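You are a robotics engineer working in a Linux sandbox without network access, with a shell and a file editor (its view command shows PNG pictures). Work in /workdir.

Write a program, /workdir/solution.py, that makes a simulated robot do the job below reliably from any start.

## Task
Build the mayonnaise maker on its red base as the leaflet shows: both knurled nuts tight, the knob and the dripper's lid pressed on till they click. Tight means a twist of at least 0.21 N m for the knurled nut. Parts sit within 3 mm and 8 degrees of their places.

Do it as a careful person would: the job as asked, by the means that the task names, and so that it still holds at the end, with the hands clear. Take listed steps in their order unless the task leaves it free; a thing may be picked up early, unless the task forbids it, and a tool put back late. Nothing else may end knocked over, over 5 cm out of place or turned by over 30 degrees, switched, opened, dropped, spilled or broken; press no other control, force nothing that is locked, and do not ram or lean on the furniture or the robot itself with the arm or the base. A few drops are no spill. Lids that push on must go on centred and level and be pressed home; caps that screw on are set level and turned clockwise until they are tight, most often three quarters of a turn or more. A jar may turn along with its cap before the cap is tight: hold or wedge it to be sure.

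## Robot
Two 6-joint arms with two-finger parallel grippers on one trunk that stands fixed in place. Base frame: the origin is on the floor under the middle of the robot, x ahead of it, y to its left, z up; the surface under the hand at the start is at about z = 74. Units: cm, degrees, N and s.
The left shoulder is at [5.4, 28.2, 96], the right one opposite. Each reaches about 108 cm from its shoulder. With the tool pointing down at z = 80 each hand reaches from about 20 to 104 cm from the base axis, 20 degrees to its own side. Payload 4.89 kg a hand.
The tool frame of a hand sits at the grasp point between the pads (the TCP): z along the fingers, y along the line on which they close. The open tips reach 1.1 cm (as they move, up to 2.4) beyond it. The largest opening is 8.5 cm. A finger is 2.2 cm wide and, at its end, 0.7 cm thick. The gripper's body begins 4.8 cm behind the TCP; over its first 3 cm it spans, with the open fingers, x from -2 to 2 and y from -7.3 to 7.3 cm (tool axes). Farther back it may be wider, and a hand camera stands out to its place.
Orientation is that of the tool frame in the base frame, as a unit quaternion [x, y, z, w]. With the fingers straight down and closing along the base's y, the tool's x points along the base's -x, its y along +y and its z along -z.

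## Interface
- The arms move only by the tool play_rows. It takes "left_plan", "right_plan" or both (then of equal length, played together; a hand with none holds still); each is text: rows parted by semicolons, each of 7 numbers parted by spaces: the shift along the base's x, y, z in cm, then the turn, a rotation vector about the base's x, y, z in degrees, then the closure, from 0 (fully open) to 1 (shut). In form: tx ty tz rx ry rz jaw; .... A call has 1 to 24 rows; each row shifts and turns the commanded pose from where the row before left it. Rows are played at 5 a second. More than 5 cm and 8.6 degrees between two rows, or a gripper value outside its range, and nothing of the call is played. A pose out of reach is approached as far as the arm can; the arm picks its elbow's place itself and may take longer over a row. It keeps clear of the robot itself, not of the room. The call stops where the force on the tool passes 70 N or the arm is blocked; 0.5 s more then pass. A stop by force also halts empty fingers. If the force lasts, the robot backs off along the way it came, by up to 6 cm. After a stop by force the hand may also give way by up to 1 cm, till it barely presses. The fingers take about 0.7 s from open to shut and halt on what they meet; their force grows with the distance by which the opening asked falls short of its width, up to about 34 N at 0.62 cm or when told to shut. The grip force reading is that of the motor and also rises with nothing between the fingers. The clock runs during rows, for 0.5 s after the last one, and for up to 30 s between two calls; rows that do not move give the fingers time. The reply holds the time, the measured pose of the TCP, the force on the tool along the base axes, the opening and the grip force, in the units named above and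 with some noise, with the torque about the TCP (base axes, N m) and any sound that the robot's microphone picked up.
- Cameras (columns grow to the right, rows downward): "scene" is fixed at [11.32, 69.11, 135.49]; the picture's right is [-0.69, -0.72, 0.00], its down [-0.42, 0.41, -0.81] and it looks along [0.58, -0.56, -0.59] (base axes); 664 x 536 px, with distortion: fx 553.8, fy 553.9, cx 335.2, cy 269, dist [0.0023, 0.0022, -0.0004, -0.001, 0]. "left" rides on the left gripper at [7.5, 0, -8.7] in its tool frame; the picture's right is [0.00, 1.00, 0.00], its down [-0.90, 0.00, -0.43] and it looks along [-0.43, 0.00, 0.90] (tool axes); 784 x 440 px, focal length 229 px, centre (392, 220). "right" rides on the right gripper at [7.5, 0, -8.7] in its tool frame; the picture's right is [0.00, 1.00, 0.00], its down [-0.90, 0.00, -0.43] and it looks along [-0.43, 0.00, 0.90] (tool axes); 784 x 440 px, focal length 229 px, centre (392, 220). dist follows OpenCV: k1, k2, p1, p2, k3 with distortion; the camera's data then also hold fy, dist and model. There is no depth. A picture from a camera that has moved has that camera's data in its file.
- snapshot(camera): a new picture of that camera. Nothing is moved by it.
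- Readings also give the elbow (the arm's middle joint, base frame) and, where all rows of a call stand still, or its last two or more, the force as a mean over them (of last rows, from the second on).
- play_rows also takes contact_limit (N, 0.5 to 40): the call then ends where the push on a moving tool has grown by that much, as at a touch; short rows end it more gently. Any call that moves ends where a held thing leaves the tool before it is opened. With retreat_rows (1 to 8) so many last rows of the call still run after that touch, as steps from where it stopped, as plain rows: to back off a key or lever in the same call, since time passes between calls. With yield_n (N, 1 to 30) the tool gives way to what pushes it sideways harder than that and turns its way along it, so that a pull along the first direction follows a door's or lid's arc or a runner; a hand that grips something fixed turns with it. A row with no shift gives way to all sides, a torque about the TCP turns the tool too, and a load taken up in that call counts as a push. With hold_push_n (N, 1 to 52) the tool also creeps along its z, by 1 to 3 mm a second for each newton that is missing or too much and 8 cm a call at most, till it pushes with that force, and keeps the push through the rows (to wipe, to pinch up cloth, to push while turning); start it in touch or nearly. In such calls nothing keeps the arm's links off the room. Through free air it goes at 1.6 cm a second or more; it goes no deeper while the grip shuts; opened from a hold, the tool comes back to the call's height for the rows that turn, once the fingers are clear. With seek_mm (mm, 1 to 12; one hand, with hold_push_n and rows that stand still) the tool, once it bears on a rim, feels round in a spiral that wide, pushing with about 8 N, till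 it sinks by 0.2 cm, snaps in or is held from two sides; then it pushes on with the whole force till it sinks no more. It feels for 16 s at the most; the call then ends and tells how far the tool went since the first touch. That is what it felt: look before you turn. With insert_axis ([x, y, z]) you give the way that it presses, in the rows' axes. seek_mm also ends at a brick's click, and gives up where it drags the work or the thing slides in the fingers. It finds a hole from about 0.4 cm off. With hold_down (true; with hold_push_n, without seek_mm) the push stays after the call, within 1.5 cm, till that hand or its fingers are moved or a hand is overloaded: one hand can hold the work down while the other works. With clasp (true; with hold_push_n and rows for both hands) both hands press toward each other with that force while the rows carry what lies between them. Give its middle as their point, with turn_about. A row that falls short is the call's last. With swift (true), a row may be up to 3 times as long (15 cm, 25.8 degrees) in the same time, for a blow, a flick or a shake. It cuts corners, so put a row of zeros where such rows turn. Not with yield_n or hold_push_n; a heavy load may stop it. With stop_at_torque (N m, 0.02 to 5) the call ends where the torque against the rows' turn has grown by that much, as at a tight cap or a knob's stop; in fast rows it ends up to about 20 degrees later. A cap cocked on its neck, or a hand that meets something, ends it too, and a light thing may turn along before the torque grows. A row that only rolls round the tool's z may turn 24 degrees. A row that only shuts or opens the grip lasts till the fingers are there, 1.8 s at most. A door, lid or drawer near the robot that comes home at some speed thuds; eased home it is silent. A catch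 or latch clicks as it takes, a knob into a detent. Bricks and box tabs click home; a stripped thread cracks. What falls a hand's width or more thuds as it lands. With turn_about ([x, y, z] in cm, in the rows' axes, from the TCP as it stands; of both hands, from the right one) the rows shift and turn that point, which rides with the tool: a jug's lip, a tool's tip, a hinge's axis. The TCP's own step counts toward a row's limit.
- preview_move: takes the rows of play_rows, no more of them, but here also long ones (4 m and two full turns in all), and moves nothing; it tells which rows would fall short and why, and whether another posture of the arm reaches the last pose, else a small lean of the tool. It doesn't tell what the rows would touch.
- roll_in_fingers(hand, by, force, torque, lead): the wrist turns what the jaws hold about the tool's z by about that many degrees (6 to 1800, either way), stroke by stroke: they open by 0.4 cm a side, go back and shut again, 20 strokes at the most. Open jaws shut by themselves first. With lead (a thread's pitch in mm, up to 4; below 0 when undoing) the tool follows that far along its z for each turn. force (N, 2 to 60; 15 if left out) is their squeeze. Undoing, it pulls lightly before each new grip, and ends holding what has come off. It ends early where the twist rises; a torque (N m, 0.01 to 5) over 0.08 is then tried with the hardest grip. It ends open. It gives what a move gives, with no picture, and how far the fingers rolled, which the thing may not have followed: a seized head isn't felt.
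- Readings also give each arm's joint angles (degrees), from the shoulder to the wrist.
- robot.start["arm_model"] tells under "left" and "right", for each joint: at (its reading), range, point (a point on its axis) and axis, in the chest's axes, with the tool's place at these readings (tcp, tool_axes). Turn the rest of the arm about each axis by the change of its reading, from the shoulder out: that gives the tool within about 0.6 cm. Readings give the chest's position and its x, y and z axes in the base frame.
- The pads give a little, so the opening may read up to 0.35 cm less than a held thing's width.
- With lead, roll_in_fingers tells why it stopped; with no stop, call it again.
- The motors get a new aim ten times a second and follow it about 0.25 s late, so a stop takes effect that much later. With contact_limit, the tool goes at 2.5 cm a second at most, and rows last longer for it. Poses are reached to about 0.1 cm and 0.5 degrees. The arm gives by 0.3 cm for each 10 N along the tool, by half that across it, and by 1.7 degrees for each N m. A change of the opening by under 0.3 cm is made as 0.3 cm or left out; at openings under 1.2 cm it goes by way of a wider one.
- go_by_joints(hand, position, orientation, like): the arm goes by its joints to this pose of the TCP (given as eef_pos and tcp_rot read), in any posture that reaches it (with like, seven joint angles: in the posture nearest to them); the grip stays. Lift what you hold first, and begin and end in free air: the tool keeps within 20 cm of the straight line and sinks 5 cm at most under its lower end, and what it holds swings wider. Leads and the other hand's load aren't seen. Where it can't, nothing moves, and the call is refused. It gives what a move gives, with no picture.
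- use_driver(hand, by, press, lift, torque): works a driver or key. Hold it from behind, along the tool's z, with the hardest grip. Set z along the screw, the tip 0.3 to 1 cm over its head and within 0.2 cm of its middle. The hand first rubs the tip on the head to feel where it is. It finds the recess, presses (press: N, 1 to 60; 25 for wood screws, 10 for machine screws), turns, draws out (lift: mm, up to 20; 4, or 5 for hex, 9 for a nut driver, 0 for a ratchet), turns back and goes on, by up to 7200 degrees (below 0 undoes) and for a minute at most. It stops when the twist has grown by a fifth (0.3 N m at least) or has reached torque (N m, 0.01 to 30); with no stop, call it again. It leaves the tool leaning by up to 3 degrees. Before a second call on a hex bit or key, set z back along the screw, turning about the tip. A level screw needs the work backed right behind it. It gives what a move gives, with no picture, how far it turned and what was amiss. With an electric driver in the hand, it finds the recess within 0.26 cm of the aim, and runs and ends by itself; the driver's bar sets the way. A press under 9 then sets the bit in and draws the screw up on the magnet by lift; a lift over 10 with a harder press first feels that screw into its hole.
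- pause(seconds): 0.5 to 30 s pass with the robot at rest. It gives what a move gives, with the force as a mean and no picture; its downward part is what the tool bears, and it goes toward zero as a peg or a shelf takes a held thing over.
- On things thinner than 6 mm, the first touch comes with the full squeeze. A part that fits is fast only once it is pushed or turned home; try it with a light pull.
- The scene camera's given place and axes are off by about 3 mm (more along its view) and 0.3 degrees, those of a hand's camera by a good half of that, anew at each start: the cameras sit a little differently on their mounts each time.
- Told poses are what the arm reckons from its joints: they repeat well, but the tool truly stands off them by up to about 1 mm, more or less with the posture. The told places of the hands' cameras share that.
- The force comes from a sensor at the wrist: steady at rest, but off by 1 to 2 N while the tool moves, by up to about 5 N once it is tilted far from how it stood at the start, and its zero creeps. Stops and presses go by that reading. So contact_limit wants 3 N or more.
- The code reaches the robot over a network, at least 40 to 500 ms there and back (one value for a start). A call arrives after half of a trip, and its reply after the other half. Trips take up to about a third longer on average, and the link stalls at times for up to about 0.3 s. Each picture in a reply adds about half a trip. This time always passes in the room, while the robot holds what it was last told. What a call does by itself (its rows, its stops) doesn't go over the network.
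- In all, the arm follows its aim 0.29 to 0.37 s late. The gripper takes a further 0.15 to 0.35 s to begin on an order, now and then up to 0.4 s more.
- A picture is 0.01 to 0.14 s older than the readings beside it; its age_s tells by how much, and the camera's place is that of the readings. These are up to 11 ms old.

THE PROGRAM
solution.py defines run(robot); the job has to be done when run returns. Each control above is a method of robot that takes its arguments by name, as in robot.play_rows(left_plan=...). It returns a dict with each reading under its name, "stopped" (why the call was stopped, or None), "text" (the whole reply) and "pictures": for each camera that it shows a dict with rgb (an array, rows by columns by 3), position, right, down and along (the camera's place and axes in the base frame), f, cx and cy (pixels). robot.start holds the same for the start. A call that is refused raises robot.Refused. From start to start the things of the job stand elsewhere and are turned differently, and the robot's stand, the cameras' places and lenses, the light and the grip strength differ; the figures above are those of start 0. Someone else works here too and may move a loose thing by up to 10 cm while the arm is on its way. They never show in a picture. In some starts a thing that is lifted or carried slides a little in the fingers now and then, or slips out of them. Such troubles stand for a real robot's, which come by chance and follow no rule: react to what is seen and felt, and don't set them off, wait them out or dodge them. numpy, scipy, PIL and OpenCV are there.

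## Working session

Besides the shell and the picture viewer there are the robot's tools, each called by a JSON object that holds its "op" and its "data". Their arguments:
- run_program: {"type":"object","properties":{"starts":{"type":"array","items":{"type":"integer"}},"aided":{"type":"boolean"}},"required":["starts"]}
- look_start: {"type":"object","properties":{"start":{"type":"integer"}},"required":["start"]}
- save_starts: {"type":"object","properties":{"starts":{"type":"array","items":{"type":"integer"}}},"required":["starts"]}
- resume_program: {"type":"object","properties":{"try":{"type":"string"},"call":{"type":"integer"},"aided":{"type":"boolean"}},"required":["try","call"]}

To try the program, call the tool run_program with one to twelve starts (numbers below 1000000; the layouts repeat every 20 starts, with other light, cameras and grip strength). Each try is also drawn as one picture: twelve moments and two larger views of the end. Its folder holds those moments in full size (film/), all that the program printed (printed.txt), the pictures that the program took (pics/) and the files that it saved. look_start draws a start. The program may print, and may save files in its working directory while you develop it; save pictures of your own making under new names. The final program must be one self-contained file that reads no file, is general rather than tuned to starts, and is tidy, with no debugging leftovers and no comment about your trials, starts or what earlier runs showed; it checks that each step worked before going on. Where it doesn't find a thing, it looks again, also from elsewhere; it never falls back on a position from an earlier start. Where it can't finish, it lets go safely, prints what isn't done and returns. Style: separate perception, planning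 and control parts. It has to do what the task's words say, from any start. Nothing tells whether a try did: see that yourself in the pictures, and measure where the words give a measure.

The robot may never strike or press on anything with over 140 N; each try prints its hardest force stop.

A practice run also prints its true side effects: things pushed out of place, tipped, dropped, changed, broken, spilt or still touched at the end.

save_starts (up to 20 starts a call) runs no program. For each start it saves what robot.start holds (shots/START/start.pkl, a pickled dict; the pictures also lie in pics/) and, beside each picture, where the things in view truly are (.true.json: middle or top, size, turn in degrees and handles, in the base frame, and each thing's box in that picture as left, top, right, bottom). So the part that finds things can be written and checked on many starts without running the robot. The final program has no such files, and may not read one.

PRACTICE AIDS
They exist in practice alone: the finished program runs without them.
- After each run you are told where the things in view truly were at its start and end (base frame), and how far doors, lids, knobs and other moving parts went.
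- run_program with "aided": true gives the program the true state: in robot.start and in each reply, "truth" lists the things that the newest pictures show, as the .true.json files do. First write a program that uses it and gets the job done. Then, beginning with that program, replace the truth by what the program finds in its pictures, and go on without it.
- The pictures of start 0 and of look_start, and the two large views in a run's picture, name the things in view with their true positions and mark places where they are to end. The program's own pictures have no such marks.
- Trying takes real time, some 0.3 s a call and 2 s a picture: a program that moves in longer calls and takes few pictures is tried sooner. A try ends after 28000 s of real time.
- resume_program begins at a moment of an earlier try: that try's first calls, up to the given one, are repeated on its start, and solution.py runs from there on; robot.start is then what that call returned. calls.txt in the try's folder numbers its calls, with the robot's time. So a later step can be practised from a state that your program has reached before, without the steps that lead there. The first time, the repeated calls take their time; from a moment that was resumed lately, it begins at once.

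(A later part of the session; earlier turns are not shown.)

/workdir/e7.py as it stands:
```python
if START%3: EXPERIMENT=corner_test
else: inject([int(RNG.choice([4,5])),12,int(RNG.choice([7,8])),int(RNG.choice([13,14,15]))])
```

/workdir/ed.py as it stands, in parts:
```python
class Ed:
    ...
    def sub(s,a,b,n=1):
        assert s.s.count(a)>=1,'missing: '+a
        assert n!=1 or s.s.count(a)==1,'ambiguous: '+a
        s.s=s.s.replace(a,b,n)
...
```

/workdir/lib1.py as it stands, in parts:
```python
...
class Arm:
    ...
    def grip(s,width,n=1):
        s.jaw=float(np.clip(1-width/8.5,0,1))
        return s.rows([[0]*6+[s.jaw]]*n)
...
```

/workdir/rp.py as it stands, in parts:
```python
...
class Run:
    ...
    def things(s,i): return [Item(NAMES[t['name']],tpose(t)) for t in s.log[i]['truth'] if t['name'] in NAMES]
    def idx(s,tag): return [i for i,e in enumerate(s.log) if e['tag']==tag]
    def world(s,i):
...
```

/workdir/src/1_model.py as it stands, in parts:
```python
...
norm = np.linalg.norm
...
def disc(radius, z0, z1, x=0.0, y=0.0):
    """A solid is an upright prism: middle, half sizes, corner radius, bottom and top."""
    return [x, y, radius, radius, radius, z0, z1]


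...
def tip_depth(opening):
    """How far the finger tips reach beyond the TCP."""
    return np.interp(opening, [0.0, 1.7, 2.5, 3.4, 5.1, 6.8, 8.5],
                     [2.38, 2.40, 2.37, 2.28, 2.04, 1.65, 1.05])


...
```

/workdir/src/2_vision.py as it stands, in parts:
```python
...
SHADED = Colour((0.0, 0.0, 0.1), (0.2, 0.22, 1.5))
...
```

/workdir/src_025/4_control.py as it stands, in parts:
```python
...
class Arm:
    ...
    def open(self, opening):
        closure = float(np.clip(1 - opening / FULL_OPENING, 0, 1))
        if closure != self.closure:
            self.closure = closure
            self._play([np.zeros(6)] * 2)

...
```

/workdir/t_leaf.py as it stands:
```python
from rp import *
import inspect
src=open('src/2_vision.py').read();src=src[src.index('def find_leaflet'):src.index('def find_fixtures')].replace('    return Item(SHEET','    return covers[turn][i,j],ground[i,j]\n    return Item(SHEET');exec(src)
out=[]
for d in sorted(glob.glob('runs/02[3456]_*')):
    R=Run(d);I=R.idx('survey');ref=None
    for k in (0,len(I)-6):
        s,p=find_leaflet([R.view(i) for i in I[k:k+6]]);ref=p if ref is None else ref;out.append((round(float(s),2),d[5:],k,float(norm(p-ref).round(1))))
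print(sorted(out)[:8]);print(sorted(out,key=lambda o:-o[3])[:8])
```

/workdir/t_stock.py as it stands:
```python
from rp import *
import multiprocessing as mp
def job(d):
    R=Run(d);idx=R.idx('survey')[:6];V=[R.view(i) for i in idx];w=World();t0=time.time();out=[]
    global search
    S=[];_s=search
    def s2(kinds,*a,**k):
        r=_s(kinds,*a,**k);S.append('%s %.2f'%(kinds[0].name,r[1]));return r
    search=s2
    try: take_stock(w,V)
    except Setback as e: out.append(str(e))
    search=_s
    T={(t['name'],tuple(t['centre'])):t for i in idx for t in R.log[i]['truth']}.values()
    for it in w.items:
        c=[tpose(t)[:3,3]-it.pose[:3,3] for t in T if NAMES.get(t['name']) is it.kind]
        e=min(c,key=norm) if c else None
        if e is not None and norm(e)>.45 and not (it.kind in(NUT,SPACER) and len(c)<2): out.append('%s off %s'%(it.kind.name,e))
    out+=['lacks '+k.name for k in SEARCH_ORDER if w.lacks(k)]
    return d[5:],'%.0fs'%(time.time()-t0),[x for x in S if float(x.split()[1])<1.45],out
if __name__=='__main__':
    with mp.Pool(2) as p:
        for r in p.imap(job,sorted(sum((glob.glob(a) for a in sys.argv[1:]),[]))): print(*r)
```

```bash
cd /workdir && export OMP_NUM_THREADS=1 && cat > t_tmp.py <<'EOF'
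from rp import *
for d in ('runs/025_start74','runs/026_start90'):
    R=Run(d);print([(i,e['tag'],e['side'][0]) for i,e in enumerate(R.log[:26])],len(R.log),len(R.files))
EOF
python3 t_tmp.py; head -30 runs/026_start90/notes.txt | cut -c1-260; diff src_025/5_job.py src/5_job.py
```

```text
[(0, 'survey', 'l'), (1, 'survey', 'l'), (2, 'survey', 'l'), (3, 'calibrate', 'l'), (4, 'calibrate', 'l'), (5, 'calibrate', 'l'), (6, 'calibrate', 'l'), (7, 'calibrate', 'l'), (8, 'calibrate', 'l'), (9, 'calibrate', 'l'), (10, 'calibrate', 'r'), (11, 'calibrate', 'r'), (12, 'calibrate', 'r'), (13, 'calibrate', 'r'), (14, 'calibrate', 'r'), (15, 'calibrate', 'r'), (16, 'calibrate', 'r'), (17, 'calibrate', 'r'), (18, 'calibrate', 'r'), (19, '=====', 'l'), (20, 'close_in', 'l'), (21, 'close_in', 'l'), (22, 'close_in', 'l'), (23, 'close_in', 'l'), (24, 'close_in', 'l'), (25, 'close_in', 'l')] 174 174
[(0, 'survey', 'l'), (1, 'survey', 'l'), (2, 'survey', 'l'), (3, 'calibrate', 'l'), (4, 'calibrate', 'l'), (5, 'calibrate', 'l'), (6, 'calibrate', 'l'), (7, 'calibrate', 'l'), (8, 'calibrate', 'l'), (9, 'calibrate', 'l'), (10, 'calibrate', 'r'), (11, 'calibrate', 'r'), (12, 'calibrate', 'r'), (13, 'calibrate', 'r'), (14, 'calibrate', 'r'), (15, 'calibrate', 'r'), (16, 'calibrate', 'r'), (17, 'calibrate', 'r'), (18, 'calibrate', 'r'), (19, '=====', 'l'), (20, 'close_in', 'l'), (21, 'close_in', 'l'), (22, 'close_in', 'l'), (23, 'close_in', 'l'), (24, 'close_in', 'l'), (25, 'close_in', 'l')] 188 188
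    0.0 #0  clear_hand
    0.0 #0  survey
   10.2 #7   fit base SOUGHT [2, 1] sup 0.74 n 417 moved [-0.01 -0.09 -0.03] [ 0.  -0.   0.2] err [ 0.09 -0.19 -0.03] 0.2 tilt 0
   10.2 #7   calibrate
   37.5 #21    fit base ROUGH [3] sup 0.88 n 206 moved [ 0.    0.02 -0.  ] [-0.  0. -0.] err [ 0.09 -0.17 -0.03] 0.1 tilt 0
   37.5 #21    fit base ROUGH [4] sup 0.93 n 186 moved [-0.12  0.09 -0.02] [ 0.  0. -0.] err [-0.02 -0.11 -0.05] 0.1 tilt 0
   37.5 #21    fit base ROUGH [5] sup 0.91 n 189 moved [0.09 0.14 0.02] [ 0. -0. -0.] err [ 0.18 -0.05 -0.  ] 0.1 tilt 0
   37.5 #21    fit base ROUGH [6] sup 0.82 n 156 moved [0.04 0.05 0.01] [ 0.  -0.   0.1] err [ 0.13 -0.15 -0.02] 0.2 tilt 0
   37.5 #21    fit base ROUGH [7] sup 0.87 n 210 moved [0.05 0.03 0.01] [ 0. -0.  0.] err [ 0.14 -0.16 -0.02] 0.2 tilt 0
   37.5 #21    fit base ROUGH [8] sup 0.90 n 210 moved [-0.03  0.01 -0.01] [-0.  0.  0.] err [ 0.06 -0.18 -0.03] 0.2 tilt 0
   37.5 #21    fit base ROUGH [9] sup 0.89 n 207 moved [-0.01  0.02  0.03] [ 0.  0. -0.] err [ 0.09 -0.17  0.  ] 0.1 tilt 0
   50.9 #28   fit base ROUGH [0] sup 0.75 n 187 moved [ 0.2  -0.33 -0.1 ] [ 0.   0.  -0.2] err [ 0.28 -0.4  -0.13] 0.1 tilt 0
   50.9 #28   fit base ROUGH [1] sup 0.75 n 210 moved [ 0.07 -0.02  0.04] [-0.  0.  0.] err [ 0.14 -0.09  0.01] 0.4 tilt 0
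   50.9 #28   fit base ROUGH [2] sup 0.86 n 207 moved [-0.02 -0.01 -0.02] [ 0. -0.  0.] err [ 0.06 -0.07 -0.05] 0.4 tilt 0
   50.9 #28   fit base ROUGH [10] sup 0.89 n 197 moved [-0.15  0.01 -0.09] [ 0.  -0.   0.1] err [-0.07 -0.05 -0.12] 0.4 tilt 0
   50.9 #28   fit base ROUGH [11] sup 0.93 n 190 moved [-0.14 -0.05 -0.13] [ 0.  -0.   0.1] err [-0.06 -0.12 -0.16] 0.5 tilt 0
   50.9 #28   fit base ROUGH [12] sup 0.00 n 0 moved [0. 0. 0.] [ 0. -0. -0.] err [ 0.07 -0.07 -0.03] 0.3 tilt 0
   50.9 #28   calibrate
   74.9 #40    fit base ROUGH [13] sup 0.84 n 206 moved [-0.   -0.06 -0.04] [0.  0.  0.1] err [ 0.07 -0.12 -0.07] 0.4 tilt 0
   74.9 #40    fit base ROUGH [14] sup 0.91 n 189 moved [-0.08  0.   -0.13] [0.  0.  0.1] err [-0.   -0.06 -0.16] 0.4 tilt 0
   74.9 #40    fit base ROUGH [15] sup 0.91 n 193 moved [-0.01  0.04 -0.05] [ 0.  -0.   0.1] err [ 0.06 -0.03 -0.08] 0.4 tilt 0
   74.9 #40    fit base ROUGH [16] sup 0.84 n 151 moved [ 0.12 -0.07 -0.05] [ 0.  -0.   0.1] err [ 0.19 -0.13 -0.08] 0.5 tilt 0
   74.9 #40    fit base ROUGH [17] sup 0.91 n 210 moved [-0.04  0.05 -0.11] [ 0. -0.  0.] err [ 0.04 -0.01 -0.14] 0.4 tilt 0
   74.9 #40    fit base ROUGH [18] sup 0.88 n 207 moved [ 0.01 -0.06 -0.01] [ 0.  -0.   0.1] err [ 0.08 -0.13 -0.04] 0.4 tilt 0
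   74.9 #40   stock base[ 63.3  13.1  74.  -87.8] bridge[ 74.4   8.7  74.2 -90.1] deck[ 55.8  37.5  74.1 -91.5] bowl[74.  38.  74.   0.2] gear[ 46.9   3.7  74.1 -43.1] beater[90.7 -9.6 75.2 -2.6] beater[91.1 -3.7 75.2 -4.7] dripper[ 90.3 -15.1  82.1  -0. ] pil
   74.9 #40  ===== 0 bowl
  100.7 #43   fit bowl ROUGH [19] sup 0.97 n 120 moved [-0.01 -0.06 -0.05] [ 0.   0.  -0.4] err [-0.02 -0.01 -0.04] 0.0 tilt 0
  100.7 #43   close_in bowl left pitch -0 yaw -0 -> pitch 0 yaw -28 cost 0.0 to [63.33 13.05 75.63]
  107.0 #47    fit bowl CLOSE [19, 20] sup 0.96 n 209 moved [-0.02  0.01  0.04] [ 0. -0.  0.] err [-0.04 -0.   -0.  ] 0.0 tilt 0
  110.0 #49    fit bowl CLOSE [19, 20, 21] sup 0.89 n 294 moved [-0.01 -0.01  0.05] [ 0.  -0.   0.1] err [-0.05 -0.01  0.05] 0.0 tilt 0
163c163
<         return -0.27 < self.arm.opening - grip.width < 0.3
---
>         return -grip.give < self.arm.opening - grip.width < 0.3
176a177,178
>         if item.fallen and (shift := self.planner.way_out(item, self.held_pose)).any():
>             self.arm.feel(shifted(self.arm.pose, shift), 4.0, 0.5)
348c350
<             if found.support > sure and norm(error[:2, 3]) < 0.28 and abs(error[2, 3]) < 0.35:
---
>             if found.support > sure and norm(error[:2, 3]) < 0.38 and abs(error[2, 3]) < 0.35:
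```

```bash
cd /workdir && export OMP_NUM_THREADS=1 && ls -l --time-style=full-iso dev.py runs/026_start90/log.pkl; ls runs/026_start90; python3 - <<'EOF'
s=open('rp.py').read()
s=s.replace("    def idx(s,tag):","    def first_survey(s):\n        k=next(i for i,e in enumerate(s.log) if e['side']!=s.log[0]['side']);return [0,1,2,k,k+1,k+2]\n    def idx(s,tag):")
open('rp.py','w').write(s)
s=open('t_stock.py').read().replace("R.idx('survey')[:6]","R.first_survey()");open('t_stock.py','w').write(s)
s=open('t_leaf.py').read().replace("I=R.idx('survey')","I=R.first_survey()").replace("for k in (0,len(I)-6)","for k in (0,)").replace("float(norm(p-ref).round(1))","p[:2].round(1).tolist()").replace("print(sorted(out)[:8]);print(sorted(out,key=lambda o:-o[3])[:8])","print(sorted(out)[:5]);print([(o[1][-2:],o[3]) for o in out[-24:]])");open('t_leaf.py','w').write(s)
EOF
python3 t_leaf.py; timeout 450 python3 t_stock.py 'runs/026_*' 'runs/025_*'
```

```text
-rw-r--r-- 1 agent agent   7476 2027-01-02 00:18:01.061721522 +0000 dev.py
-rw-r--r-- 1 agent agent 619277 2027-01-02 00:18:02.319560609 +0000 runs/026_start90/log.pkl
calls.txt
film
film.png
log.pkl
notes.txt
pics
printed.txt
solution.py
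[(0.47, '025_start74', 0, [84.0, 31.2]), (0.48, '023_start54', 0, [84.2, 31.4]), (0.48, '024_start61', 0, [84.2, 33.4]), (0.48, '024_start63', 0, [83.6, 33.0]), (0.48, '026_start83', 0, [83.8, 33.2])]
[('70', [83.6, 33.0]), ('71', [84.2, 32.0]), ('72', [85.2, 30.4]), ('73', [85.0, 38.4]), ('74', [84.0, 31.2]), ('75', [84.0, 32.8]), ('76', [84.8, 36.6]), ('77', [83.6, 29.2]), ('78', [83.6, 31.2]), ('79', [85.0, 20.6]), ('80', [84.6, 31.6]), ('81', [84.2, 33.2]), ('82', [85.2, 34.6]), ('83', [83.8, 33.2]), ('84', [84.6, 35.4]), ('85', [85.0, 30.8]), ('86', [84.6, 28.0]), ('87', [85.2, 30.6]), ('88', [84.6, 33.0]), ('89', [85.0, 33.8]), ('90', [83.6, 33.0]), ('91', [84.2, 32.2]), ('92', [85.4, 30.4]), ('93', [85.0, 38.6])]
025_start70 20s [] []
025_start71 21s [] []
025_start72 20s [] []
025_start73 19s [] []
025_start74 19s [] ['bridge off [ 0.2   0.06 -0.44]']
025_start75 18s [] []
025_start76 20s [] []
025_start77 20s [] []
025_start78 18s [] []
025_start79 20s [] []
025_start80 19s [] []
025_start81 20s [] []
026_start82 19s [] []
026_start83 19s [] []
026_start84 20s [] []
026_start85 20s [] []
026_start86 20s [] []
026_start87 20s [] []
026_start88 19s [] []
026_start89 18s [] []
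026_start90 18s [] []
026_start91 19s [] []
026_start92 19s [] []
026_start93 19s [] []
```

```bash
cd /workdir && grep -n "bridge" runs/025_start74/notes.txt | cut -c1-220 | head -14; grep -h "stock" runs/02[56]_*/notes.txt | grep -o "bridge\[[^]]*\]" | awk '{print $(NF-1)}' | sort | uniq -c; sed -n '145p' src/1_model.py; sed -n '121p' src/2_vision.py; sed -n '143p' src/3_plan.py
```

```text
25:   69.0 #40   stock base[ 62.1  11.4  74.  -82.8] bridge[ 77.4  10.3  74.4 -95.8] deck[ 58.1  40.7  74.2 -87. ] bowl[76.7 43.  74.1 -0. ] gear[ 47.6   1.7  74.1 -31.4] beater[ 79.3 -11.3  75.2   0.2] beater[ 82.3 -16.
188:  533.0 #309  ===== 9 bridge
189:  542.4 #312   fit bridge ROUGH [100] sup 0.99 n 161 moved [ 0.18 -0.04 -0.19] [ 0.   0.  -0.1] err [-0.02 -0.1   0.25] 0.1 tilt 0
191:  545.1 #314   close_in bridge left pitch -0 yaw -96 -> pitch 0 yaw -83 cost 3.3 to [62.12 11.41 88.52]
192:  551.4 #318    fit bridge CLOSE [100, 102] sup 0.93 n 306 moved [-0.01  0.08 -0.18] [-0. -0.  0.] err [-0.03 -0.02  0.07] 0.1 tilt 0
193:  555.4 #321    fit bridge CLOSE [100, 102, 103] sup 0.88 n 423 moved [ 0.01 -0.02 -0.02] [ 0.  -0.  -0.1] err [-0.02 -0.04  0.05] 0.0 tilt 0
194:  558.4 #323   fit bridge GRIPPED [104] sup 0.93 n 108 moved [-0.02  0.01  0.01] [0.  0.  0.1] err [-0.04 -0.03  0.06] 0.1 tilt 0
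195:  562.9 #326   fit bridge SLID [105] sup 0.92 n 107 moved [-0.01  0.   -0.  ] [-0.  0. -0.] err [-0.08 -0.1   0.02] 0.0 tilt 0
196:  565.4 #328   fit bridge SLID [106] sup 0.89 n 108 moved [ 0.01 -0.    0.01] [-0.  0.  0.] err [-0.05 -0.01  0.06] -0.3 tilt 0
199:  574.0 #334    fit bridge SLID [107] sup 0.80 n 108 moved [0.   0.01 0.  ] [-0.  0.  0.] err [-0.07 -0.01  0.04] -0.3 tilt 0
202:  582.7 #340    fit bridge LEANING [108] sup 0.87 n 117 moved [0.01 0.11 0.16] [-6.8 -0.9 -0.1] err [-0.06 -0.01  0.2 ] -0.4 tilt 7
      2 -89.
      3 -90.
      1 73.9
     23 74.
     58 74.1
     24 74.2
      3 74.3
      2 74.4
    return np.where(rise < tip_depth(opening) + 4.7, half, -0.01), outer, np.interp(rise, [3.7, 4.5, 9.5, 10.5], [1.1, 2.0, 2.0, 3.8])
    "lid": [(SHADED, [disc(1.45, 0.8, 1.9), disc(1.58, 0.9, 1.7)]), (SHADED, [disc(1.1, 0, 0.8), disc(1.22, 0.2, 0.8)])],
        for yaw, pitch, roll, spare in product((grip.yaw, grip.yaw + 180), pitches, rolls, (0.0, 0.3, 0.6, 0.85, 1.1, 1.4)):
```

```bash
cd /workdir && python3 - <<'EOF'
from ed import Ed
with Ed('1_model.py') as e:
    e.sub('''    return np.where(rise < tip_depth(opening) + 4.7, half, -0.01), outer, np.interp(rise, [3.7, 4.5, 9.5, 10.5], [1.1, 2.0, 2.0, 3.8])
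''','''    inner = np.where(rise < tip_depth(opening) + 4.7, half, -0.01)
    return inner, outer, np.interp(rise, [3.7, 4.5, 9.5, 10.5], [1.1, 2.0, 2.0, 3.8])
''')
with Ed('2_vision.py') as e:
    e.sub('''disc(1.58, 0.9, 1.7)]), (SHADED, [disc(1.1''','''disc(1.58, 0.9, 1.7)]),
            (SHADED, [disc(1.1''')
with Ed('3_plan.py') as e:
    e.sub('''        for yaw, pitch, roll, spare in product((grip.yaw, grip.yaw + 180), pitches, rolls, (0.0, 0.3, 0.6, 0.85, 1.1, 1.4)):
''','''        spares = (0.0, 0.3, 0.6, 0.85, 1.1, 1.4)
        for yaw, pitch, roll, spare in product((grip.yaw, grip.yaw + 180), pitches, rolls, spares):
''')
EOF
./build.sh inj.py e7.py; cp -r src src_027
```

```text
2151 solution.py
```

{"op": "run_program", "data": {"starts": [94,95,96,97,98,99,100,101,102,103,104,105], "aided": true}}

```text
start 94: the program ran to its end; ended at 1234 s after 659 calls; force stops 0; side effects: none; picture: runs/027_start94/film.png
truly, at the start (base frame, cm): mixer base middle [62.2, 11.4, 82.3], turned -83.0 degrees; mixing bowl middle [76.7, 43.0, 78.1], turned -89.0 degrees; gear deck middle [57.8, 40.7, 75.0], turned -87.0 degrees; geared beater middle [79.4, -11.3, 80.8], turned -60.0 degrees; geared beater middle [82.4, -16.5, 80.8], turned -60.0 degrees; drive gear middle [47.7, 1.8, 76.5], turned -122.0 degrees; top bridge middle [78.5, 10.3, 74.5], turned -96.0 degrees; crank arm middle [45.5, -6.3, 75.2], turned -91.0 degrees; oil dripper middle [85.1, -21.3, 85.3], turned -60.0 degrees; tall pillar middle [68.8, -18.1, 79.4], turned -93.0 degrees; short spacer middle [69.3, -8.1, 76.4], turned -93.0 degrees; tall pillar middle [68.5, -23.1, 79.4], turned -93.0 degrees; short spacer middle [69.0, -13.1, 76.4], turned -93.0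 degrees; crank knob middle [48.4, -23.3, 75.6], turned -99.0 degrees; dripper lid middle [69.3, 32.9, 74.9], turned -126.0 degrees; knurled nut middle [64.2, -10.3, 76.0], turned -93.0 degrees
truly, at the end (base frame, cm): 
spacer@base 90 (w1.8 r1.4) U
pillar@base 90 (w1.8 r1.4) U
spacer@base 90 (w1.8 r1.4) 90 (w1.8 r1.4) U
knob@tray 87 (w1.9 r1.4) U
pillar@rack !not found 90 (w1.8 r1.4) !the commanded pose is now the measured one 90 (w1.8 r1.4) U
lid@base U

start 95: the program ran to its end; ended at 1309 s after 610 calls; force stops 0; side effects: none; picture: runs/027_start95/film.png
truly, at the start (base frame, cm): mixer base middle [60.7, 12.7, 82.3], turned -78.0 degrees; mixing bowl middle [73.9, 41.5, 78.1], turned -103.0 degrees; gear deck middle [55.5, 39.2, 75.0], turned -98.0 degrees; geared beater middle [87.4, 2.8, 80.8], turned -91.0 degrees; geared beater middle [87.3, -3.2, 80.8], turned -91.0 degrees; drive gear middle [54.3, -6.5, 76.5], turned -101.0 degrees; top bridge middle [76.9, 11.3, 74.5], turned -102.0 degrees; crank arm middle [55.4, -14.2, 75.2], turned -115.0 degrees; oil dripper middle [87.2, -8.7, 85.3], turned -91.0 degrees; tall pillar middle [70.1, -16.9, 79.4], turned -104.0 degrees; short spacer middle [72.4, -7.2, 76.4], turned -104.0 degrees; tall pillar middle [68.9, -21.8, 79.4], turned -104.0 degrees; short spacer middle [71.3, -12.1, 76.4], turned -104.0 degrees; crank knob middle [48.8, -17.9, 75.6], turned -90.0 degrees; dripper lid middle [76.8, 26.2, 74.9], turned -102.0 degrees; knurled nut middle [67.0, -8.5, 76.0], turned -104.0 degrees
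truly, at the end (base frame, cm): mixer base middle [60.7, 12.7, 82.3], turned -78.0 degrees; mixing bowl middle [73.9, 41.5, 78.1], turned -103.0 degrees; gear deck middle [55.5, 39.2, 75.0], turned -98.0 degrees; geared beater middle [87.4, 2.8, 80.8], turned -91.0 degrees; geared beater middle [87.3, -3.2, 80.8], turned -91.0 degrees; drive gear middle [54.3, -7.5, 76.5], turned -106.0 degrees; top bridge middle [76.9, 11.3, 74.5], turned -102.0 degrees; crank arm middle [55.4, -14.2, 75.2], turned -115.0 degrees; oil dripper middle [87.2, -8.7, 85.3], turned -91.0 degrees; tall pillar middle [70.1, -16.9, 79.4], turned -104.0 degrees; short spacer middle [72.4, -7.2, 76.4], turned -104.0 degrees; tall pillar middle [44.8, -12.1, 78.2], turned 67.0 degrees; short spacer middle [44.9, -27.9, 75.2], turned -158.0 degrees; crank knob middle [44.9, 12.0, 75.6], turned -75.0 degrees; dripper lid middle [61.2, -9.0, 75.0], turned -33.0 degrees; knurled nut middle [43.8, 4.4, 74.8], turned 121.0 degrees
pillar@tray !not found 90 (w1.8 r1.4) U
spacer@tray 90 (w1.8 r1.4) U
knob@base 87 (w1.9 r1.4) 87 (w1.9 r1.4) U
pillar@base 90 (w1.8 r1.4) !and met something on its way to the pillar 90 (w1.8 r1.4) U
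lid@tray U
nut@base 45 (w2.8 r1.4) U

start 96: the program ran to its end; ended at 1806 s after 843 calls; force stops 0; side effects: none; picture: runs/027_start96/film.png
truly, at the start (base frame, cm): mixer base middle [60.1, 13.6, 82.3], turned -88.0 degrees; mixing bowl middle [73.2, 41.0, 78.1], turned -73.0 degrees; gear deck middle [53.7, 39.4, 75.0], turned -101.0 degrees; geared beater middle [87.4, 0.3, 80.8], turned -74.0 degrees; geared beater middle [89.0, -5.5, 80.8], turned -74.0 degrees; drive gear middle [44.8, 6.7, 76.5], turned -94.0 degrees; top bridge middle [78.5, 16.9, 74.5], turned -89.0 degrees; crank arm middle [62.4, -15.8, 75.2], turned -68.0 degrees; oil dripper middle [90.5, -10.7, 85.3], turned -74.0 degrees; tall pillar middle [73.4, -13.2, 79.4], turned -90.0 degrees; short spacer middle [73.3, -3.2, 76.4], turned -90.0 degrees; tall pillar middle [73.4, -18.2, 79.4], turned -90.0 degrees; short spacer middle [73.3, -8.2, 76.4], turned -90.0 degrees; crank knob middle [50.4, -12.8, 75.6], turned -66.0 degrees; dripper lid middle [70.2, 20.0, 74.9], turned -86.0 degrees; knurled nut middle [68.3, -5.7, 76.0], turned -90.0 degrees
truly, at the end (base frame, cm): mixer base middle [60.1, 13.6, 82.3], turned -88.0 degrees; mixing bowl middle [60.1, 13.6, 79.7], turned -100.0 degrees; gear deck middle [59.8, 13.6, 85.7], turned -88.0 degrees; geared beater middle [58.7, 15.8, 82.7], turned -49.0 degrees; geared beater middle [58.9, 11.4, 82.7], turned -112.0 degrees; drive gear middle [62.2, 13.7, 88.4], turned -86.0 degrees; top bridge middle [60.9, 13.6, 88.9], turned -88.0 degrees; crank arm middle [62.4, 12.0, 90.7], turned -86.0 degrees; oil dripper middle [55.7, 13.5, 87.2], turned -86.0 degrees; tall pillar middle [59.7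, 22.1, 80.4], turned -122.0 degrees; tall pillar middle [60.3, 5.0, 80.4], turned -48.0 degrees; short spacer middle [60.3, 5.1, 87.1], turned 133.0 degrees; crank knob middle [62.5, 10.2, 92.1], turned 30.0 degrees; dripper lid middle [55.7, 13.5, 90.7], turned 37.0 degrees; knurled nut middle [59.7, 22.0, 90.2], turned -37.0 degrees; knurled nut middle [60.4, 5.1, 90.2], turned -38.0 degrees
(dropped beater)
beater: the beater has slipped out
(dropped spacer)
spacer: the spacer has slipped out
nut: stopped in row 6 (left hand): the held thing left the tool; the commanded pose is now the measured one
(dropped dripper|)
dripper: the dripper has slipped out
(dropped knob)
knob: the knob has slipped out
built t 1806.2 cpu 154

start 97: the program ran to its end; ended at 1393 s after 679 calls; force stops 0; side effects: none; picture: runs/027_start97/film.png
truly, at the start (base frame, cm): mixer base middle [62.9, 11.2, 82.3], turned -78.0 degrees; mixing bowl middle [72.2, 40.6, 78.1], turned -88.0 degrees; gear deck middle [56.5, 37.2, 75.0], turned -100.0 degrees; geared beater middle [85.3, -6.2, 80.8], turned -121.0 degrees; geared beater middle [82.2, -11.3, 80.8], turned -121.0 degrees; drive gear middle [45.3, -2.4, 76.5], turned -93.0 degrees; top bridge middle [78.0, 18.5, 74.5], turned -90.0 degrees; crank arm middle [48.0, -13.8, 75.2], turned -90.0 degrees; oil dripper middle [79.4, -16.1, 85.3], turned -121.0 degrees; tall pillar middle [71.4, -18.0, 79.4], turned -91.0 degrees; short spacer middle [71.7, -8.0, 76.4], turned -91.0 degrees; tall pillar middle [71.3, -23.0, 79.4], turned -91.0 degrees; short spacer middle [71.5, -13.0, 76.4], turned -91.0 degrees; crank knob middle [42.8, -11.0, 75.6], turned -85.0 degrees; dripper lid middle [71.3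, 29.7, 74.9], turned -102.0 degrees; knurled nut middle [66.6, -10.4, 76.0], turned -91.0 degrees
truly, at the end (base frame, cm): mixer base middle [62.9, 11.2, 82.3], turned -78.0 degrees; mixing bowl middle [72.2, 40.6, 78.1], turned -88.0 degrees; gear deck middle [56.5, 37.2, 75.0], turned -100.0 degrees; geared beater middle [85.3, -6.2, 80.8], turned -121.0 degrees; geared beater middle [82.2, -11.3, 80.8], turned -121.0 degrees; drive gear middle [45.3, -2.4, 76.5], turned -93.0 degrees; top bridge middle [78.0, 18.5, 74.5], turned -90.0 degrees; crank arm middle [44.6, -36.5, 75.2], turned 46.0 degrees; oil dripper middle [79.4, -16.1, 85.3], turned -121.0 degrees; tall pillar middle [71.4, -18.0, 79.4], turned -91.0 degrees; short spacer middle [71.7, -8.0, 76.4], turned -91.0 degrees; tall pillar middle [52.7, -27.9, 78.2], turned -157.0 degrees; short spacer middle [78.6, -25.8, 75.2], turned 149.0 degrees; crank knob middle [45.0, 12.1, 75.6], turned -74.0 degrees; dripper lid middle [45.1, 45.1, 75.0], turned -101.0 degrees; knurled nut middle [45.0, 29.0, 74.8], turned -126.0 degrees
knob@base 87 (w1.9 r1.4) U
pillar@base 90 (w1.8 r1.4) !the pillar is not where it was 90 (w1.8 r1.4) !the pillar is not where it was 90 (w1.8 r1.4) U
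lid@base 180 (w3.2 r1.4) 90 (w3.2 r1.4) U
nut@bridge 180 (w2.8 r1.4) 180 (w2.8 r1.4) 90 (w2.8 r1.4) U
crank@base 90 (w5.0 r1.4) U
spacer@tray U

start 98: the program ran to its end; ended at 1069 s after 507 calls; force stops 0; side effects: none; picture: runs/027_start98/film.png
truly, at the start (base frame, cm): mixer base middle [60.4, 11.1, 82.3], turned -76.0 degrees; mixing bowl middle [73.7, 39.0, 78.1], turned -83.0 degrees; gear deck middle [57.4, 36.9, 75.0], turned -80.0 degrees; geared beater middle [85.2, -9.5, 80.8], turned -109.0 degrees; geared beater middle [83.2, -15.1, 80.8], turned -109.0 degrees; drive gear middle [50.1, -4.9, 76.5], turned -91.0 degrees; top bridge middle [75.8, 9.9, 74.5], turned -81.0 degrees; crank arm middle [41.8, -7.1, 75.2], turned -110.0 degrees; oil dripper middle [81.4, -20.3, 85.3], turned -109.0 degrees; tall pillar middle [69.8, -17.0, 79.4], turned -97.0 degrees; short spacer middle [71.0, -7.1, 76.4], turned -97.0 degrees; tall pillar middle [69.2, -22.0, 79.4], turned -97.0 degrees; short spacer middle [70.4, -12.1, 76.4], turned -97.0 degrees; crank knob middle [48.7, -12.2, 75.6], turned -95.0 degrees; dripper lid middle [68.6, 28.1, 74.9], turned -102.0 degrees; knurled nut middle [65.7, -9.0, 76.0], turned -97.0 degrees
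truly, at the end (base frame, cm): 
pillar@base 90 (w1.8 r1.4) U
lid@base U
nut@base 45 (w2.8 r1.4) U
crank@base U
spacer@tray 90 (w2.5 r1.2) !the spacer is not where it was 90 (w1.8 r1.4) U
pillar@tray 90 (w1.8 r1.4) U

start 99: the program ran to its end; ended at 881 s after 494 calls; force stops 0; side effects: none; picture: runs/027_start99/film.png
truly, at the start (base frame, cm): mixer base middle [67.1, 12.5, 82.3], turned -92.0 degrees; mixing bowl middle [74.7, 39.3, 78.1], turned -109.0 degrees; gear deck middle [49.0, 26.0, 75.0], turned -105.0 degrees; geared beater middle [80.6, -5.9, 80.8], turned -80.0 degrees; geared beater middle [81.6, -11.8, 80.8], turned -80.0 degrees; drive gear middle [49.4, 5.1, 76.5], turned -68.0 degrees; top bridge middle [79.3, 10.3, 74.5], turned -94.0 degrees; crank arm middle [48.1, -12.7, 75.2], turned -102.0 degrees; oil dripper middle [82.5, -17.2, 85.3], turned -80.0 degrees; tall pillar middle [69.9, -13.1, 79.4], turned -83.0 degrees; short spacer middle [68.7, -3.2, 76.4], turned -83.0 degrees; tall pillar middle [70.5, -18.1, 79.4], turned -83.0 degrees; short spacer middle [69.3, -8.1, 76.4], turned -83.0 degrees; crank knob middle [56.1, -20.8, 75.6], turned -114.0 degrees; dripper lid middle [75.4, 27.8, 74.9], turned -89.0 degrees; knurled nut middle [64.1, -6.2, 76.0], turned -83.0 degrees
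truly, at the end (base frame, cm): mixer base middle [67.1, 12.5, 82.3], turned -92.0 degrees; mixing bowl middle [67.2, 12.5, 79.7], turned -141.0 degrees; gear deck middle [67.0, 12.4, 85.7], turned -92.0 degrees; geared beater middle [66.0, 14.6, 82.7], turned -47.0 degrees; geared beater middle [71.4, 4.5, 81.5], turned -84.0 degrees; drive gear middle [49.4, 5.1, 76.5], turned -68.0 degrees; top bridge middle [79.3, 10.3, 74.5], turned -94.0 degrees; crank arm middle [48.1, -12.7, 75.2], turned -102.0 degrees; oil dripper middle [82.5, -17.2, 85.3], turned -80.0 degrees; tall pillar middle [67.5, 21.0, 80.4], turned -129.0 degrees; short spacer middle [68.7, -3.2, 76.4], turned -83.0 degrees; tall pillar middle [66.9, 4.0, 80.4], turned -131.0 degrees; short spacer middle [69.3, -8.1, 76.4], turned -83.0 degrees; crank knob middle [56.1, -20.8, 75.6], turned -114.0 degrees; dripper lid middle [75.4, 27.8, 74.9], turned -89.0 degrees; knurled nut middle [64.1, -6.2, 76.0], turned -83.0 degrees
deck: the deck is not where it was
(dropped beater)
beater: the beater has slipped out
beater: the beater is not where it was
beater: the beater is not where it was
beater: the beater is not where it was
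beater: the beater is not where it was
beater: the beater is not where it was
beater: the beater is not where it was
beater: the beater is not where it was
NOT DONE beater t 880.6 cpu 169

start 100: the program ran to its end; ended at 1718 s after 768 calls; force stops 0; side effects: sw base is still touched; picture: runs/027_start100/film.png
truly, at the start (base frame, cm): mixer base middle [64.6, 10.6, 82.3], turned -91.0 degrees; mixing bowl middle [75.2, 40.8, 78.1], turned -82.0 degrees; gear deck middle [55.6, 37.9, 75.0], turned -68.0 degrees; geared beater middle [89.8, -4.8, 80.8], turned -121.0 degrees; geared beater middle [86.7, -9.9, 80.8], turned -121.0 degrees; drive gear middle [47.2, -2.9, 76.5], turned -61.0 degrees; top bridge middle [78.8, 13.0, 74.5], turned -93.0 degrees; crank arm middle [55.5, -9.9, 75.2], turned -56.0 degrees; oil dripper middle [83.9, -14.6, 85.3], turned -121.0 degrees; tall pillar middle [70.6, -16.5, 79.4], turned -105.0 degrees; short spacer middle [73.2, -6.9, 76.4], turned -105.0 degrees; tall pillar middle [69.2, -21.3, 79.4], turned -105.0 degrees; short spacer middle [71.9, -11.7, 76.4], turned -105.0 degrees; crank knob middle [45.6, -14.4, 75.6], turned -66.0 degrees; dripper lid middle [68.9, 27.9, 74.9], turned -78.0 degrees; knurled nut middle [67.7, -8.0, 76.0], turned -105.0 degrees
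truly, at the end (base frame, cm): mixer base middle [64.6, 10.6, 82.3], turned -91.0 degrees; mixing bowl middle [75.2, 40.8, 78.1], turned -82.0 degrees; gear deck middle [55.6, 37.9, 75.0], turned -68.0 degrees; geared beater middle [89.8, -4.8, 80.8], turned -121.0 degrees; geared beater middle [86.7, -9.9, 80.8], turned -121.0 degrees; drive gear middle [47.2, -2.9, 76.5], turned -61.0 degrees; top bridge middle [78.8, 13.0, 74.5], turned -93.0 degrees; crank arm middle [52.8, -36.0, 75.2], turned 91.0 degrees; oil dripper middle [83.9, -14.6, 85.3], turned -121.0 degrees; tall pillar middle [70.7, -16.6, 79.4], turned -104.0 degrees; tall pillar middle [66.7, -24.1, 74.8], turned -105.0 degrees; short spacer middle [71.9, -11.8, 76.4], turned -105.0 degrees; crank knob middle [55.4, 10.7, 74.9], turned 180.0 degrees; dripper lid middle [68.9, 27.9, 74.9], turned -78.0 degrees; knurled nut middle [67.7, -8.2, 76.0], turned -104.0 degrees; knurled nut middle [59.5, -17.4, 74.8], turned 152.0 degrees
nut@tray U
crank@tray 90 (w5.0 r1.4) 90 (w5.0 r1.4) U
spacer@tray 90 (w2.5 r1.2) !the spacer is not where it was 90 (w1.8 r1.4) U
pillar@tray 90 (w1.8 r1.4) !the commanded pose is now the measured one 90 (w1.8 r1.4) !the pillar does not come free 90 (w1.8 r1.4) !the commanded pose is now the measured one
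spacer@base 90 (w2.5 r1.2) 90 (w1.8 r1.4) U
knob@base 180 (w1.9 r1.4) !the knob is not where it was 87 (w1.9 r1.4) !the knob is not where it was 87 (w1.9 r1.4) ! hand met something on its way to the knob

start 101: the program ran to its end; ended at 1523 s after 685 calls; force stops 0; side effects: none; picture: runs/027_start101/film.png
truly, at the start (base frame, cm): mixer base middle [65.4, 13.1, 82.3], turned -97.0 degrees; mixing bowl middle [75.7, 40.3, 78.1], turned -86.0 degrees; gear deck middle [58.0, 39.3, 75.0], turned -77.0 degrees; geared beater middle [87.2, 3.5, 80.8], turned -86.0 degrees; geared beater middle [87.6, -2.5, 80.8], turned -86.0 degrees; drive gear middle [53.9, -4.2, 76.5], turned -64.0 degrees; top bridge middle [78.4, 11.7, 74.5], turned -94.0 degrees; crank arm middle [53.7, -12.0, 75.2], turned -77.0 degrees; oil dripper middle [87.9, -7.9, 85.3], turned -86.0 degrees; tall pillar middle [74.5, -17.0, 79.4], turned -88.0 degrees; short spacer middle [74.3, -7.0, 76.4], turned -88.0 degrees; tall pillar middle [74.7, -22.0, 79.4], turned -88.0 degrees; short spacer middle [74.4, -12.0, 76.4], turned -88.0 degrees; crank knob middle [41.2, -11.8, 75.6], turned -88.0 degrees; dripper lid middle [76.1, 27.9, 74.9], turned -66.0 degrees; knurled nut middle [69.3, -9.6, 76.0], turned -88.0 degrees
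truly, at the end (base frame, cm): mixer base middle [65.4, 13.1, 82.3], turned -97.0 degrees; mixing bowl middle [75.7, 40.3, 78.1], turned -86.0 degrees; gear deck middle [58.0, 39.3, 75.0], turned -77.0 degrees; geared beater middle [87.2, 3.5, 80.8], turned -86.0 degrees; geared beater middle [87.6, -2.5, 80.8], turned -86.0 degrees; drive gear middle [53.9, -4.2, 76.5], turned -64.0 degrees; top bridge middle [78.4, 11.7, 74.5], turned -94.0 degrees; crank arm middle [44.5, 28.5, 75.2], turned 136.0 degrees; oil dripper middle [87.9, -7.9, 85.3], turned -86.0 degrees; tall pillar middle [74.5, -17.0, 79.4], turned -89.0 degrees; short spacer middle [44.8, -36.0, 75.2], turned -23.0 degrees; tall pillar middle [44.5, 11.4, 78.2], turned 68.0 degrees; short spacer middle [74.4, -12.0, 76.4], turned -89.0 degrees; crank knob middle [44.9, -20.0, 75.6], turned -105.0 degrees; dripper lid middle [76.1, 27.9, 74.9], turned -66.0 degrees; knurled nut middle [69.3, -9.6, 76.0], turned -89.0 degrees
crank@base 90 (w5.0 r1.4) U
spacer@tray 90 (w2.5 r1.2) 90 (w1.8 r1.4) U
pillar@tray 90 (w1.8 r1.4) 90 (w1.8 r1.4) U
spacer@bridge 90 (w2.5 r1.2) 90 (w1.8 r1.4) U
knob@bridge 87 (w3.2 r1.2) 87 (w1.9 r1.4) U
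pillar@base 90 (w1.8 r1.4) U

start 102: the program ran to its end; ended at 1912 s after 947 calls; force stops 0; side effects: none; picture: runs/027_start102/film.png
truly, at the start (base frame, cm): mixer base middle [66.2, 11.0, 82.3], turned -91.0 degrees; mixing bowl middle [74.6, 41.3, 78.1], turned -76.0 degrees; gear deck middle [50.1, 35.6, 75.0], turned -123.0 degrees; geared beater middle [92.3, -5.4, 80.8], turned -121.0 degrees; geared beater middle [89.3, -10.5, 80.8], turned -121.0 degrees; drive gear middle [50.7, -1.9, 76.5], turned -70.0 degrees; top bridge middle [79.3, 11.4, 74.5], turned -92.0 degrees; crank arm middle [52.0, -15.3, 75.2], turned -97.0 degrees; oil dripper middle [86.5, -15.3, 85.3], turned -121.0 degrees; tall pillar middle [71.9, -14.4, 79.4], turned -86.0 degrees; short spacer middle [71.2, -4.4, 76.4], turned -86.0 degrees; tall pillar middle [72.3, -19.4, 79.4], turned -86.0 degrees; short spacer middle [71.5, -9.4, 76.4], turned -86.0 degrees; crank knob middle [59.2, -11.7, 75.6], turned -75.0 degrees; dripper lid middle [78.8, 26.4, 74.9], turned -82.0 degrees; knurled nut middle [66.4, -7.3, 76.0], turned -86.0 degrees
truly, at the end (base frame, cm): mixer base middle [66.0, 10.9, 82.3], turned -92.0 degrees; mixing bowl middle [66.0, 11.0, 79.7], turned -121.0 degrees; gear deck middle [65.8, 10.9, 85.7], turned -92.0 degrees; geared beater middle [64.9, 13.2, 82.7], turned 164.0 degrees; geared beater middle [64.8, 8.8, 82.7], turned -107.0 degrees; drive gear middle [68.2, 10.8, 88.4], turned -92.0 degrees; top bridge middle [66.9, 10.9, 88.9], turned -92.0 degrees; crank arm middle [67.7, -3.9, 76.4], turned -176.0 degrees; oil dripper middle [61.7, 11.1, 87.2], turned -54.0 degrees; tall pillar middle [65.7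, 2.5, 80.4], turned -117.0 degrees; short spacer middle [65.7, 2.4, 87.1], turned -43.0 degrees; crank knob middle [59.2, -11.7, 75.6], turned -75.0 degrees; dripper lid middle [61.7, 11.1, 90.7], turned -84.0 degrees; knurled nut middle [66.3, 19.4, 90.2], turned 155.0 degrees; knurled nut middle [65.7, 2.4, 90.2], turned -41.0 degrees
(dropped beater)
beater: the beater has slipped out
(dropped spacer)
spacer: the spacer has slipped out
(dropped dripper)
dripper: the dripper has slipped out
crank: the crank is not where it was
(dropped crank)
crank: the crank has slipped out
crank: no hand can get at the crank
crank: no hand can get at the crank
crank: no hand can get at the crank
crank: no hand can get at the crank
crank: no hand can get at the crank
crank: no hand can get at the crank
NOT DONE crank t 1911.5 cpu 224

start 103: the program ran to its end; ended at 1161 s after 565 calls; force stops 0; side effects: none; picture: runs/027_start103/film.png
truly, at the start (base frame, cm): mixer base middle [61.7, 11.7, 82.3], turned -89.0 degrees; mixing bowl middle [75.5, 39.5, 78.1], turned -80.0 degrees; gear deck middle [59.0, 36.5, 75.0], turned -88.0 degrees; geared beater middle [80.2, -7.1, 80.8], turned -64.0 degrees; geared beater middle [82.8, -12.5, 80.8], turned -64.0 degrees; drive gear middle [50.0, 3.9, 76.5], turned -99.0 degrees; top bridge middle [78.1, 12.5, 74.5], turned -86.0 degrees; crank arm middle [52.5, -10.9, 75.2], turned -82.0 degrees; oil dripper middle [85.3, -17.4, 85.3], turned -64.0 degrees; tall pillar middle [71.5, -13.6, 79.4], turned -92.0 degrees; short spacer middle [71.9, -3.6, 76.4], turned -92.0 degrees; tall pillar middle [71.3, -18.6, 79.4], turned -92.0 degrees; short spacer middle [71.7, -8.6, 76.4], turned -92.0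 degrees; crank knob middle [54.7, -23.7, 75.6], turned -109.0 degrees; dripper lid middle [79.9, 26.3, 74.9], turned -81.0 degrees; knurled nut middle [66.8, -5.9, 76.0], turned -92.0 degrees
truly, at the end (base frame, cm): mixer base middle [61.7, 11.7, 82.3], turned -89.0 degrees; mixing bowl middle [75.5, 39.5, 78.1], turned -80.0 degrees; gear deck middle [59.0, 36.5, 75.0], turned -88.0 degrees; geared beater middle [80.2, -7.1, 80.8], turned -64.0 degrees; geared beater middle [82.8, -12.5, 80.8], turned -64.0 degrees; drive gear middle [50.0, 3.9, 76.5], turned -99.0 degrees; top bridge middle [78.1, 12.5, 74.5], turned -86.0 degrees; crank arm middle [52.5, -10.9, 75.2], turned -82.0 degrees; oil dripper middle [85.3, -17.4, 85.3], turned -64.0 degrees; tall pillar middle [71.5, -13.6, 79.4], turned -93.0 degrees; short spacer middle [44.7, 44.6, 75.2], turned -67.0 degrees; tall pillar middle [44.9, -35.9, 78.2], turned -112.0 degrees; short spacer middle [71.7, -8.6, 76.4], turned -93.0 degrees; crank knob middle [52.9, -28.0, 75.6], turned -166.0 degrees; dripper lid middle [70.9, 11.5, 75.0], turned 149.0 degrees; knurled nut middle [43.9, -19.9, 74.8], turned -170.0 degrees
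pillar@base 90 (w1.8 r1.4) U
spacer@bridge 90 (w1.8 r1.4) U
knob@bridge 87 (w3.2 r1.2) 87 (w1.9 r1.4) U
pillar@tray 90 (w1.8 r1.4) 90 (w1.8 r1.4) U
lid@base U
nut@base 45 (w2.8 r1.4) U

start 104: the program ran to its end; ended at 2013 s after 899 calls; force stops 0; side effects: none; picture: runs/027_start104/film.png
truly, at the start (base frame, cm): mixer base middle [62.4, 12.0, 82.3], turned -92.0 degrees; mixing bowl middle [76.4, 37.7, 78.1], turned -92.0 degrees; gear deck middle [53.8, 38.8, 75.0], turned -67.0 degrees; geared beater middle [83.5, -7.7, 80.8], turned -67.0 degrees; geared beater middle [85.9, -13.2, 80.8], turned -67.0 degrees; drive gear middle [49.1, 5.0, 76.5], turned -111.0 degrees; top bridge middle [76.7, 11.4, 74.5], turned -81.0 degrees; crank arm middle [53.0, -4.3, 75.2], turned -121.0 degrees; oil dripper middle [88.1, -18.3, 85.3], turned -67.0 degrees; tall pillar middle [68.6, -13.7, 79.4], turned -90.0 degrees; short spacer middle [68.6, -3.7, 76.4], turned -90.0 degrees; tall pillar middle [68.7, -18.7, 79.4], turned -90.0 degrees; short spacer middle [68.6, -8.7, 76.4], turned -90.0 degrees; crank knob middle [52.1, -13.7, 75.6], turned -63.0 degrees; dripper lid middle [67.7, 26.2, 74.9], turned -77.0 degrees; knurled nut middle [63.6, -6.2, 76.0], turned -90.0 degrees
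truly, at the end (base frame, cm): mixer base middle [62.4, 12.0, 82.3], turned -92.0 degrees; mixing bowl middle [76.4, 37.7, 78.1], turned -92.0 degrees; gear deck middle [53.8, 38.8, 75.0], turned -67.0 degrees; geared beater middle [83.5, -7.7, 80.8], turned -67.0 degrees; geared beater middle [85.9, -13.2, 80.8], turned -67.0 degrees; drive gear middle [49.1, 5.0, 76.5], turned -111.0 degrees; top bridge middle [76.7, 11.4, 74.5], turned -81.0 degrees; crank arm middle [44.6, -4.5, 75.2], turned -133.0 degrees; oil dripper middle [88.1, -18.3, 85.3], turned -67.0 degrees; tall pillar middle [68.7, -13.6, 79.4], turned -87.0 degrees; short spacer middle [68.6, -3.6, 76.4], turned -89.0 degrees; tall pillar middle [43.4, -22.1, 74.8], turned 44.0 degrees; short spacer middle [52.9, -28.0, 75.2], turned 22.0 degrees; crank knob middle [59.1, -36.0, 75.6], turned 134.0 degrees; dripper lid middle [44.7, 27.1, 75.0], turned -171.0 degrees; knurled nut middle [63.6, -6.2, 76.0], turned -89.0 degrees
spacer@base 90 (w2.5 r1.2) !the commanded pose is now the measured one 90 (w1.8 r1.4) U
knob@tray 87 (w1.9 r1.4) U
pillar@tray 90 (w1.8 r1.4) 90 (w1.8 r1.4) !the commanded pose is now the measured one 90 (w1.8 r1.4) !the commanded pose is now the measured one 90 (w1.8 r1.4) !the pillar is not where it was
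lid@tray 60 (w3.2 r1.4) !the commanded pose is now the measured one 180 (w3.2 r1.4) 90 (w3.2 r1.4) U
nut PICK stopped in row 2 (left hand): the held t 180 (w2.8 r1.4) 90 (w2.8 r1.4) U
crank@base 180 (w5.0 r1.4) 180 (w5.0 r1.4) 90 (w5.0 r1.4) U

start 105: the program ran to its end; ended at 1708 s after 802 calls; force stops 0; side effects: none; picture: runs/027_start105/film.png
truly, at the start (base frame, cm): mixer base middle [60.5, 13.8, 82.3], turned -92.0 degrees; mixing bowl middle [75.7, 41.6, 78.1], turned -76.0 degrees; gear deck middle [55.8, 37.8, 75.0], turned -112.0 degrees; geared beater middle [78.4, -8.8, 80.8], turned -73.0 degrees; geared beater middle [80.2, -14.6, 80.8], turned -73.0 degrees; drive gear middle [47.2, -2.4, 76.5], turned -78.0 degrees; top bridge middle [76.6, 8.6, 74.5], turned -102.0 degrees; crank arm middle [49.7, -12.1, 75.2], turned -105.0 degrees; oil dripper middle [81.8, -19.8, 85.3], turned -73.0 degrees; tall pillar middle [69.1, -16.8, 79.4], turned -92.0 degrees; short spacer middle [69.4, -6.8, 76.4], turned -92.0 degrees; tall pillar middle [68.9, -21.8, 79.4], turned -92.0 degrees; short spacer middle [69.2, -11.8, 76.4], turned -92.0 degrees; crank knob middle [50.7, -20.6, 75.6], turned -112.0 degrees; dripper lid middle [70.5, 28.4, 74.9], turned -58.0 degrees; knurled nut middle [64.3, -9.2, 76.0], turned -92.0 degrees
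truly, at the end (base frame, cm): mixer base middle [60.5, 13.8, 82.3], turned -92.0 degrees; mixing bowl middle [60.5, 13.9, 79.7], turned -121.0 degrees; gear deck middle [60.3, 13.8, 85.7], turned -91.0 degrees; geared beater middle [59.4, 16.1, 82.7], turned -47.0 degrees; geared beater middle [59.3, 11.7, 82.7], turned 35.0 degrees; top bridge middle [61.4, 13.8, 88.9], turned -91.0 degrees; oil dripper middle [56.2, 14.0, 87.2], turned -80.0 degrees; tall pillar middle [60.3, 5.3, 80.4], turned -124.0 degrees; short spacer middle [60.2, 5.3, 87.1], turned 164.0 degrees; crank knob middle [62.7, 10.2, 92.1], turned 139.0 degrees; dripper lid middle [56.2, 14.0, 90.7], turned -73.0 degrees; knurled nut middle [60.3, 5.3, 90.2], turned -167.0 degrees
(dropped beater|)
beater: the beater has slipped out
(dropped spacer)
spacer: the spacer has slipped out
(dropped dripper)
dripper: the dripper has slipped out
(dropped knob)
knob: the knob has slipped out
built t 1707.9 cpu 154
```

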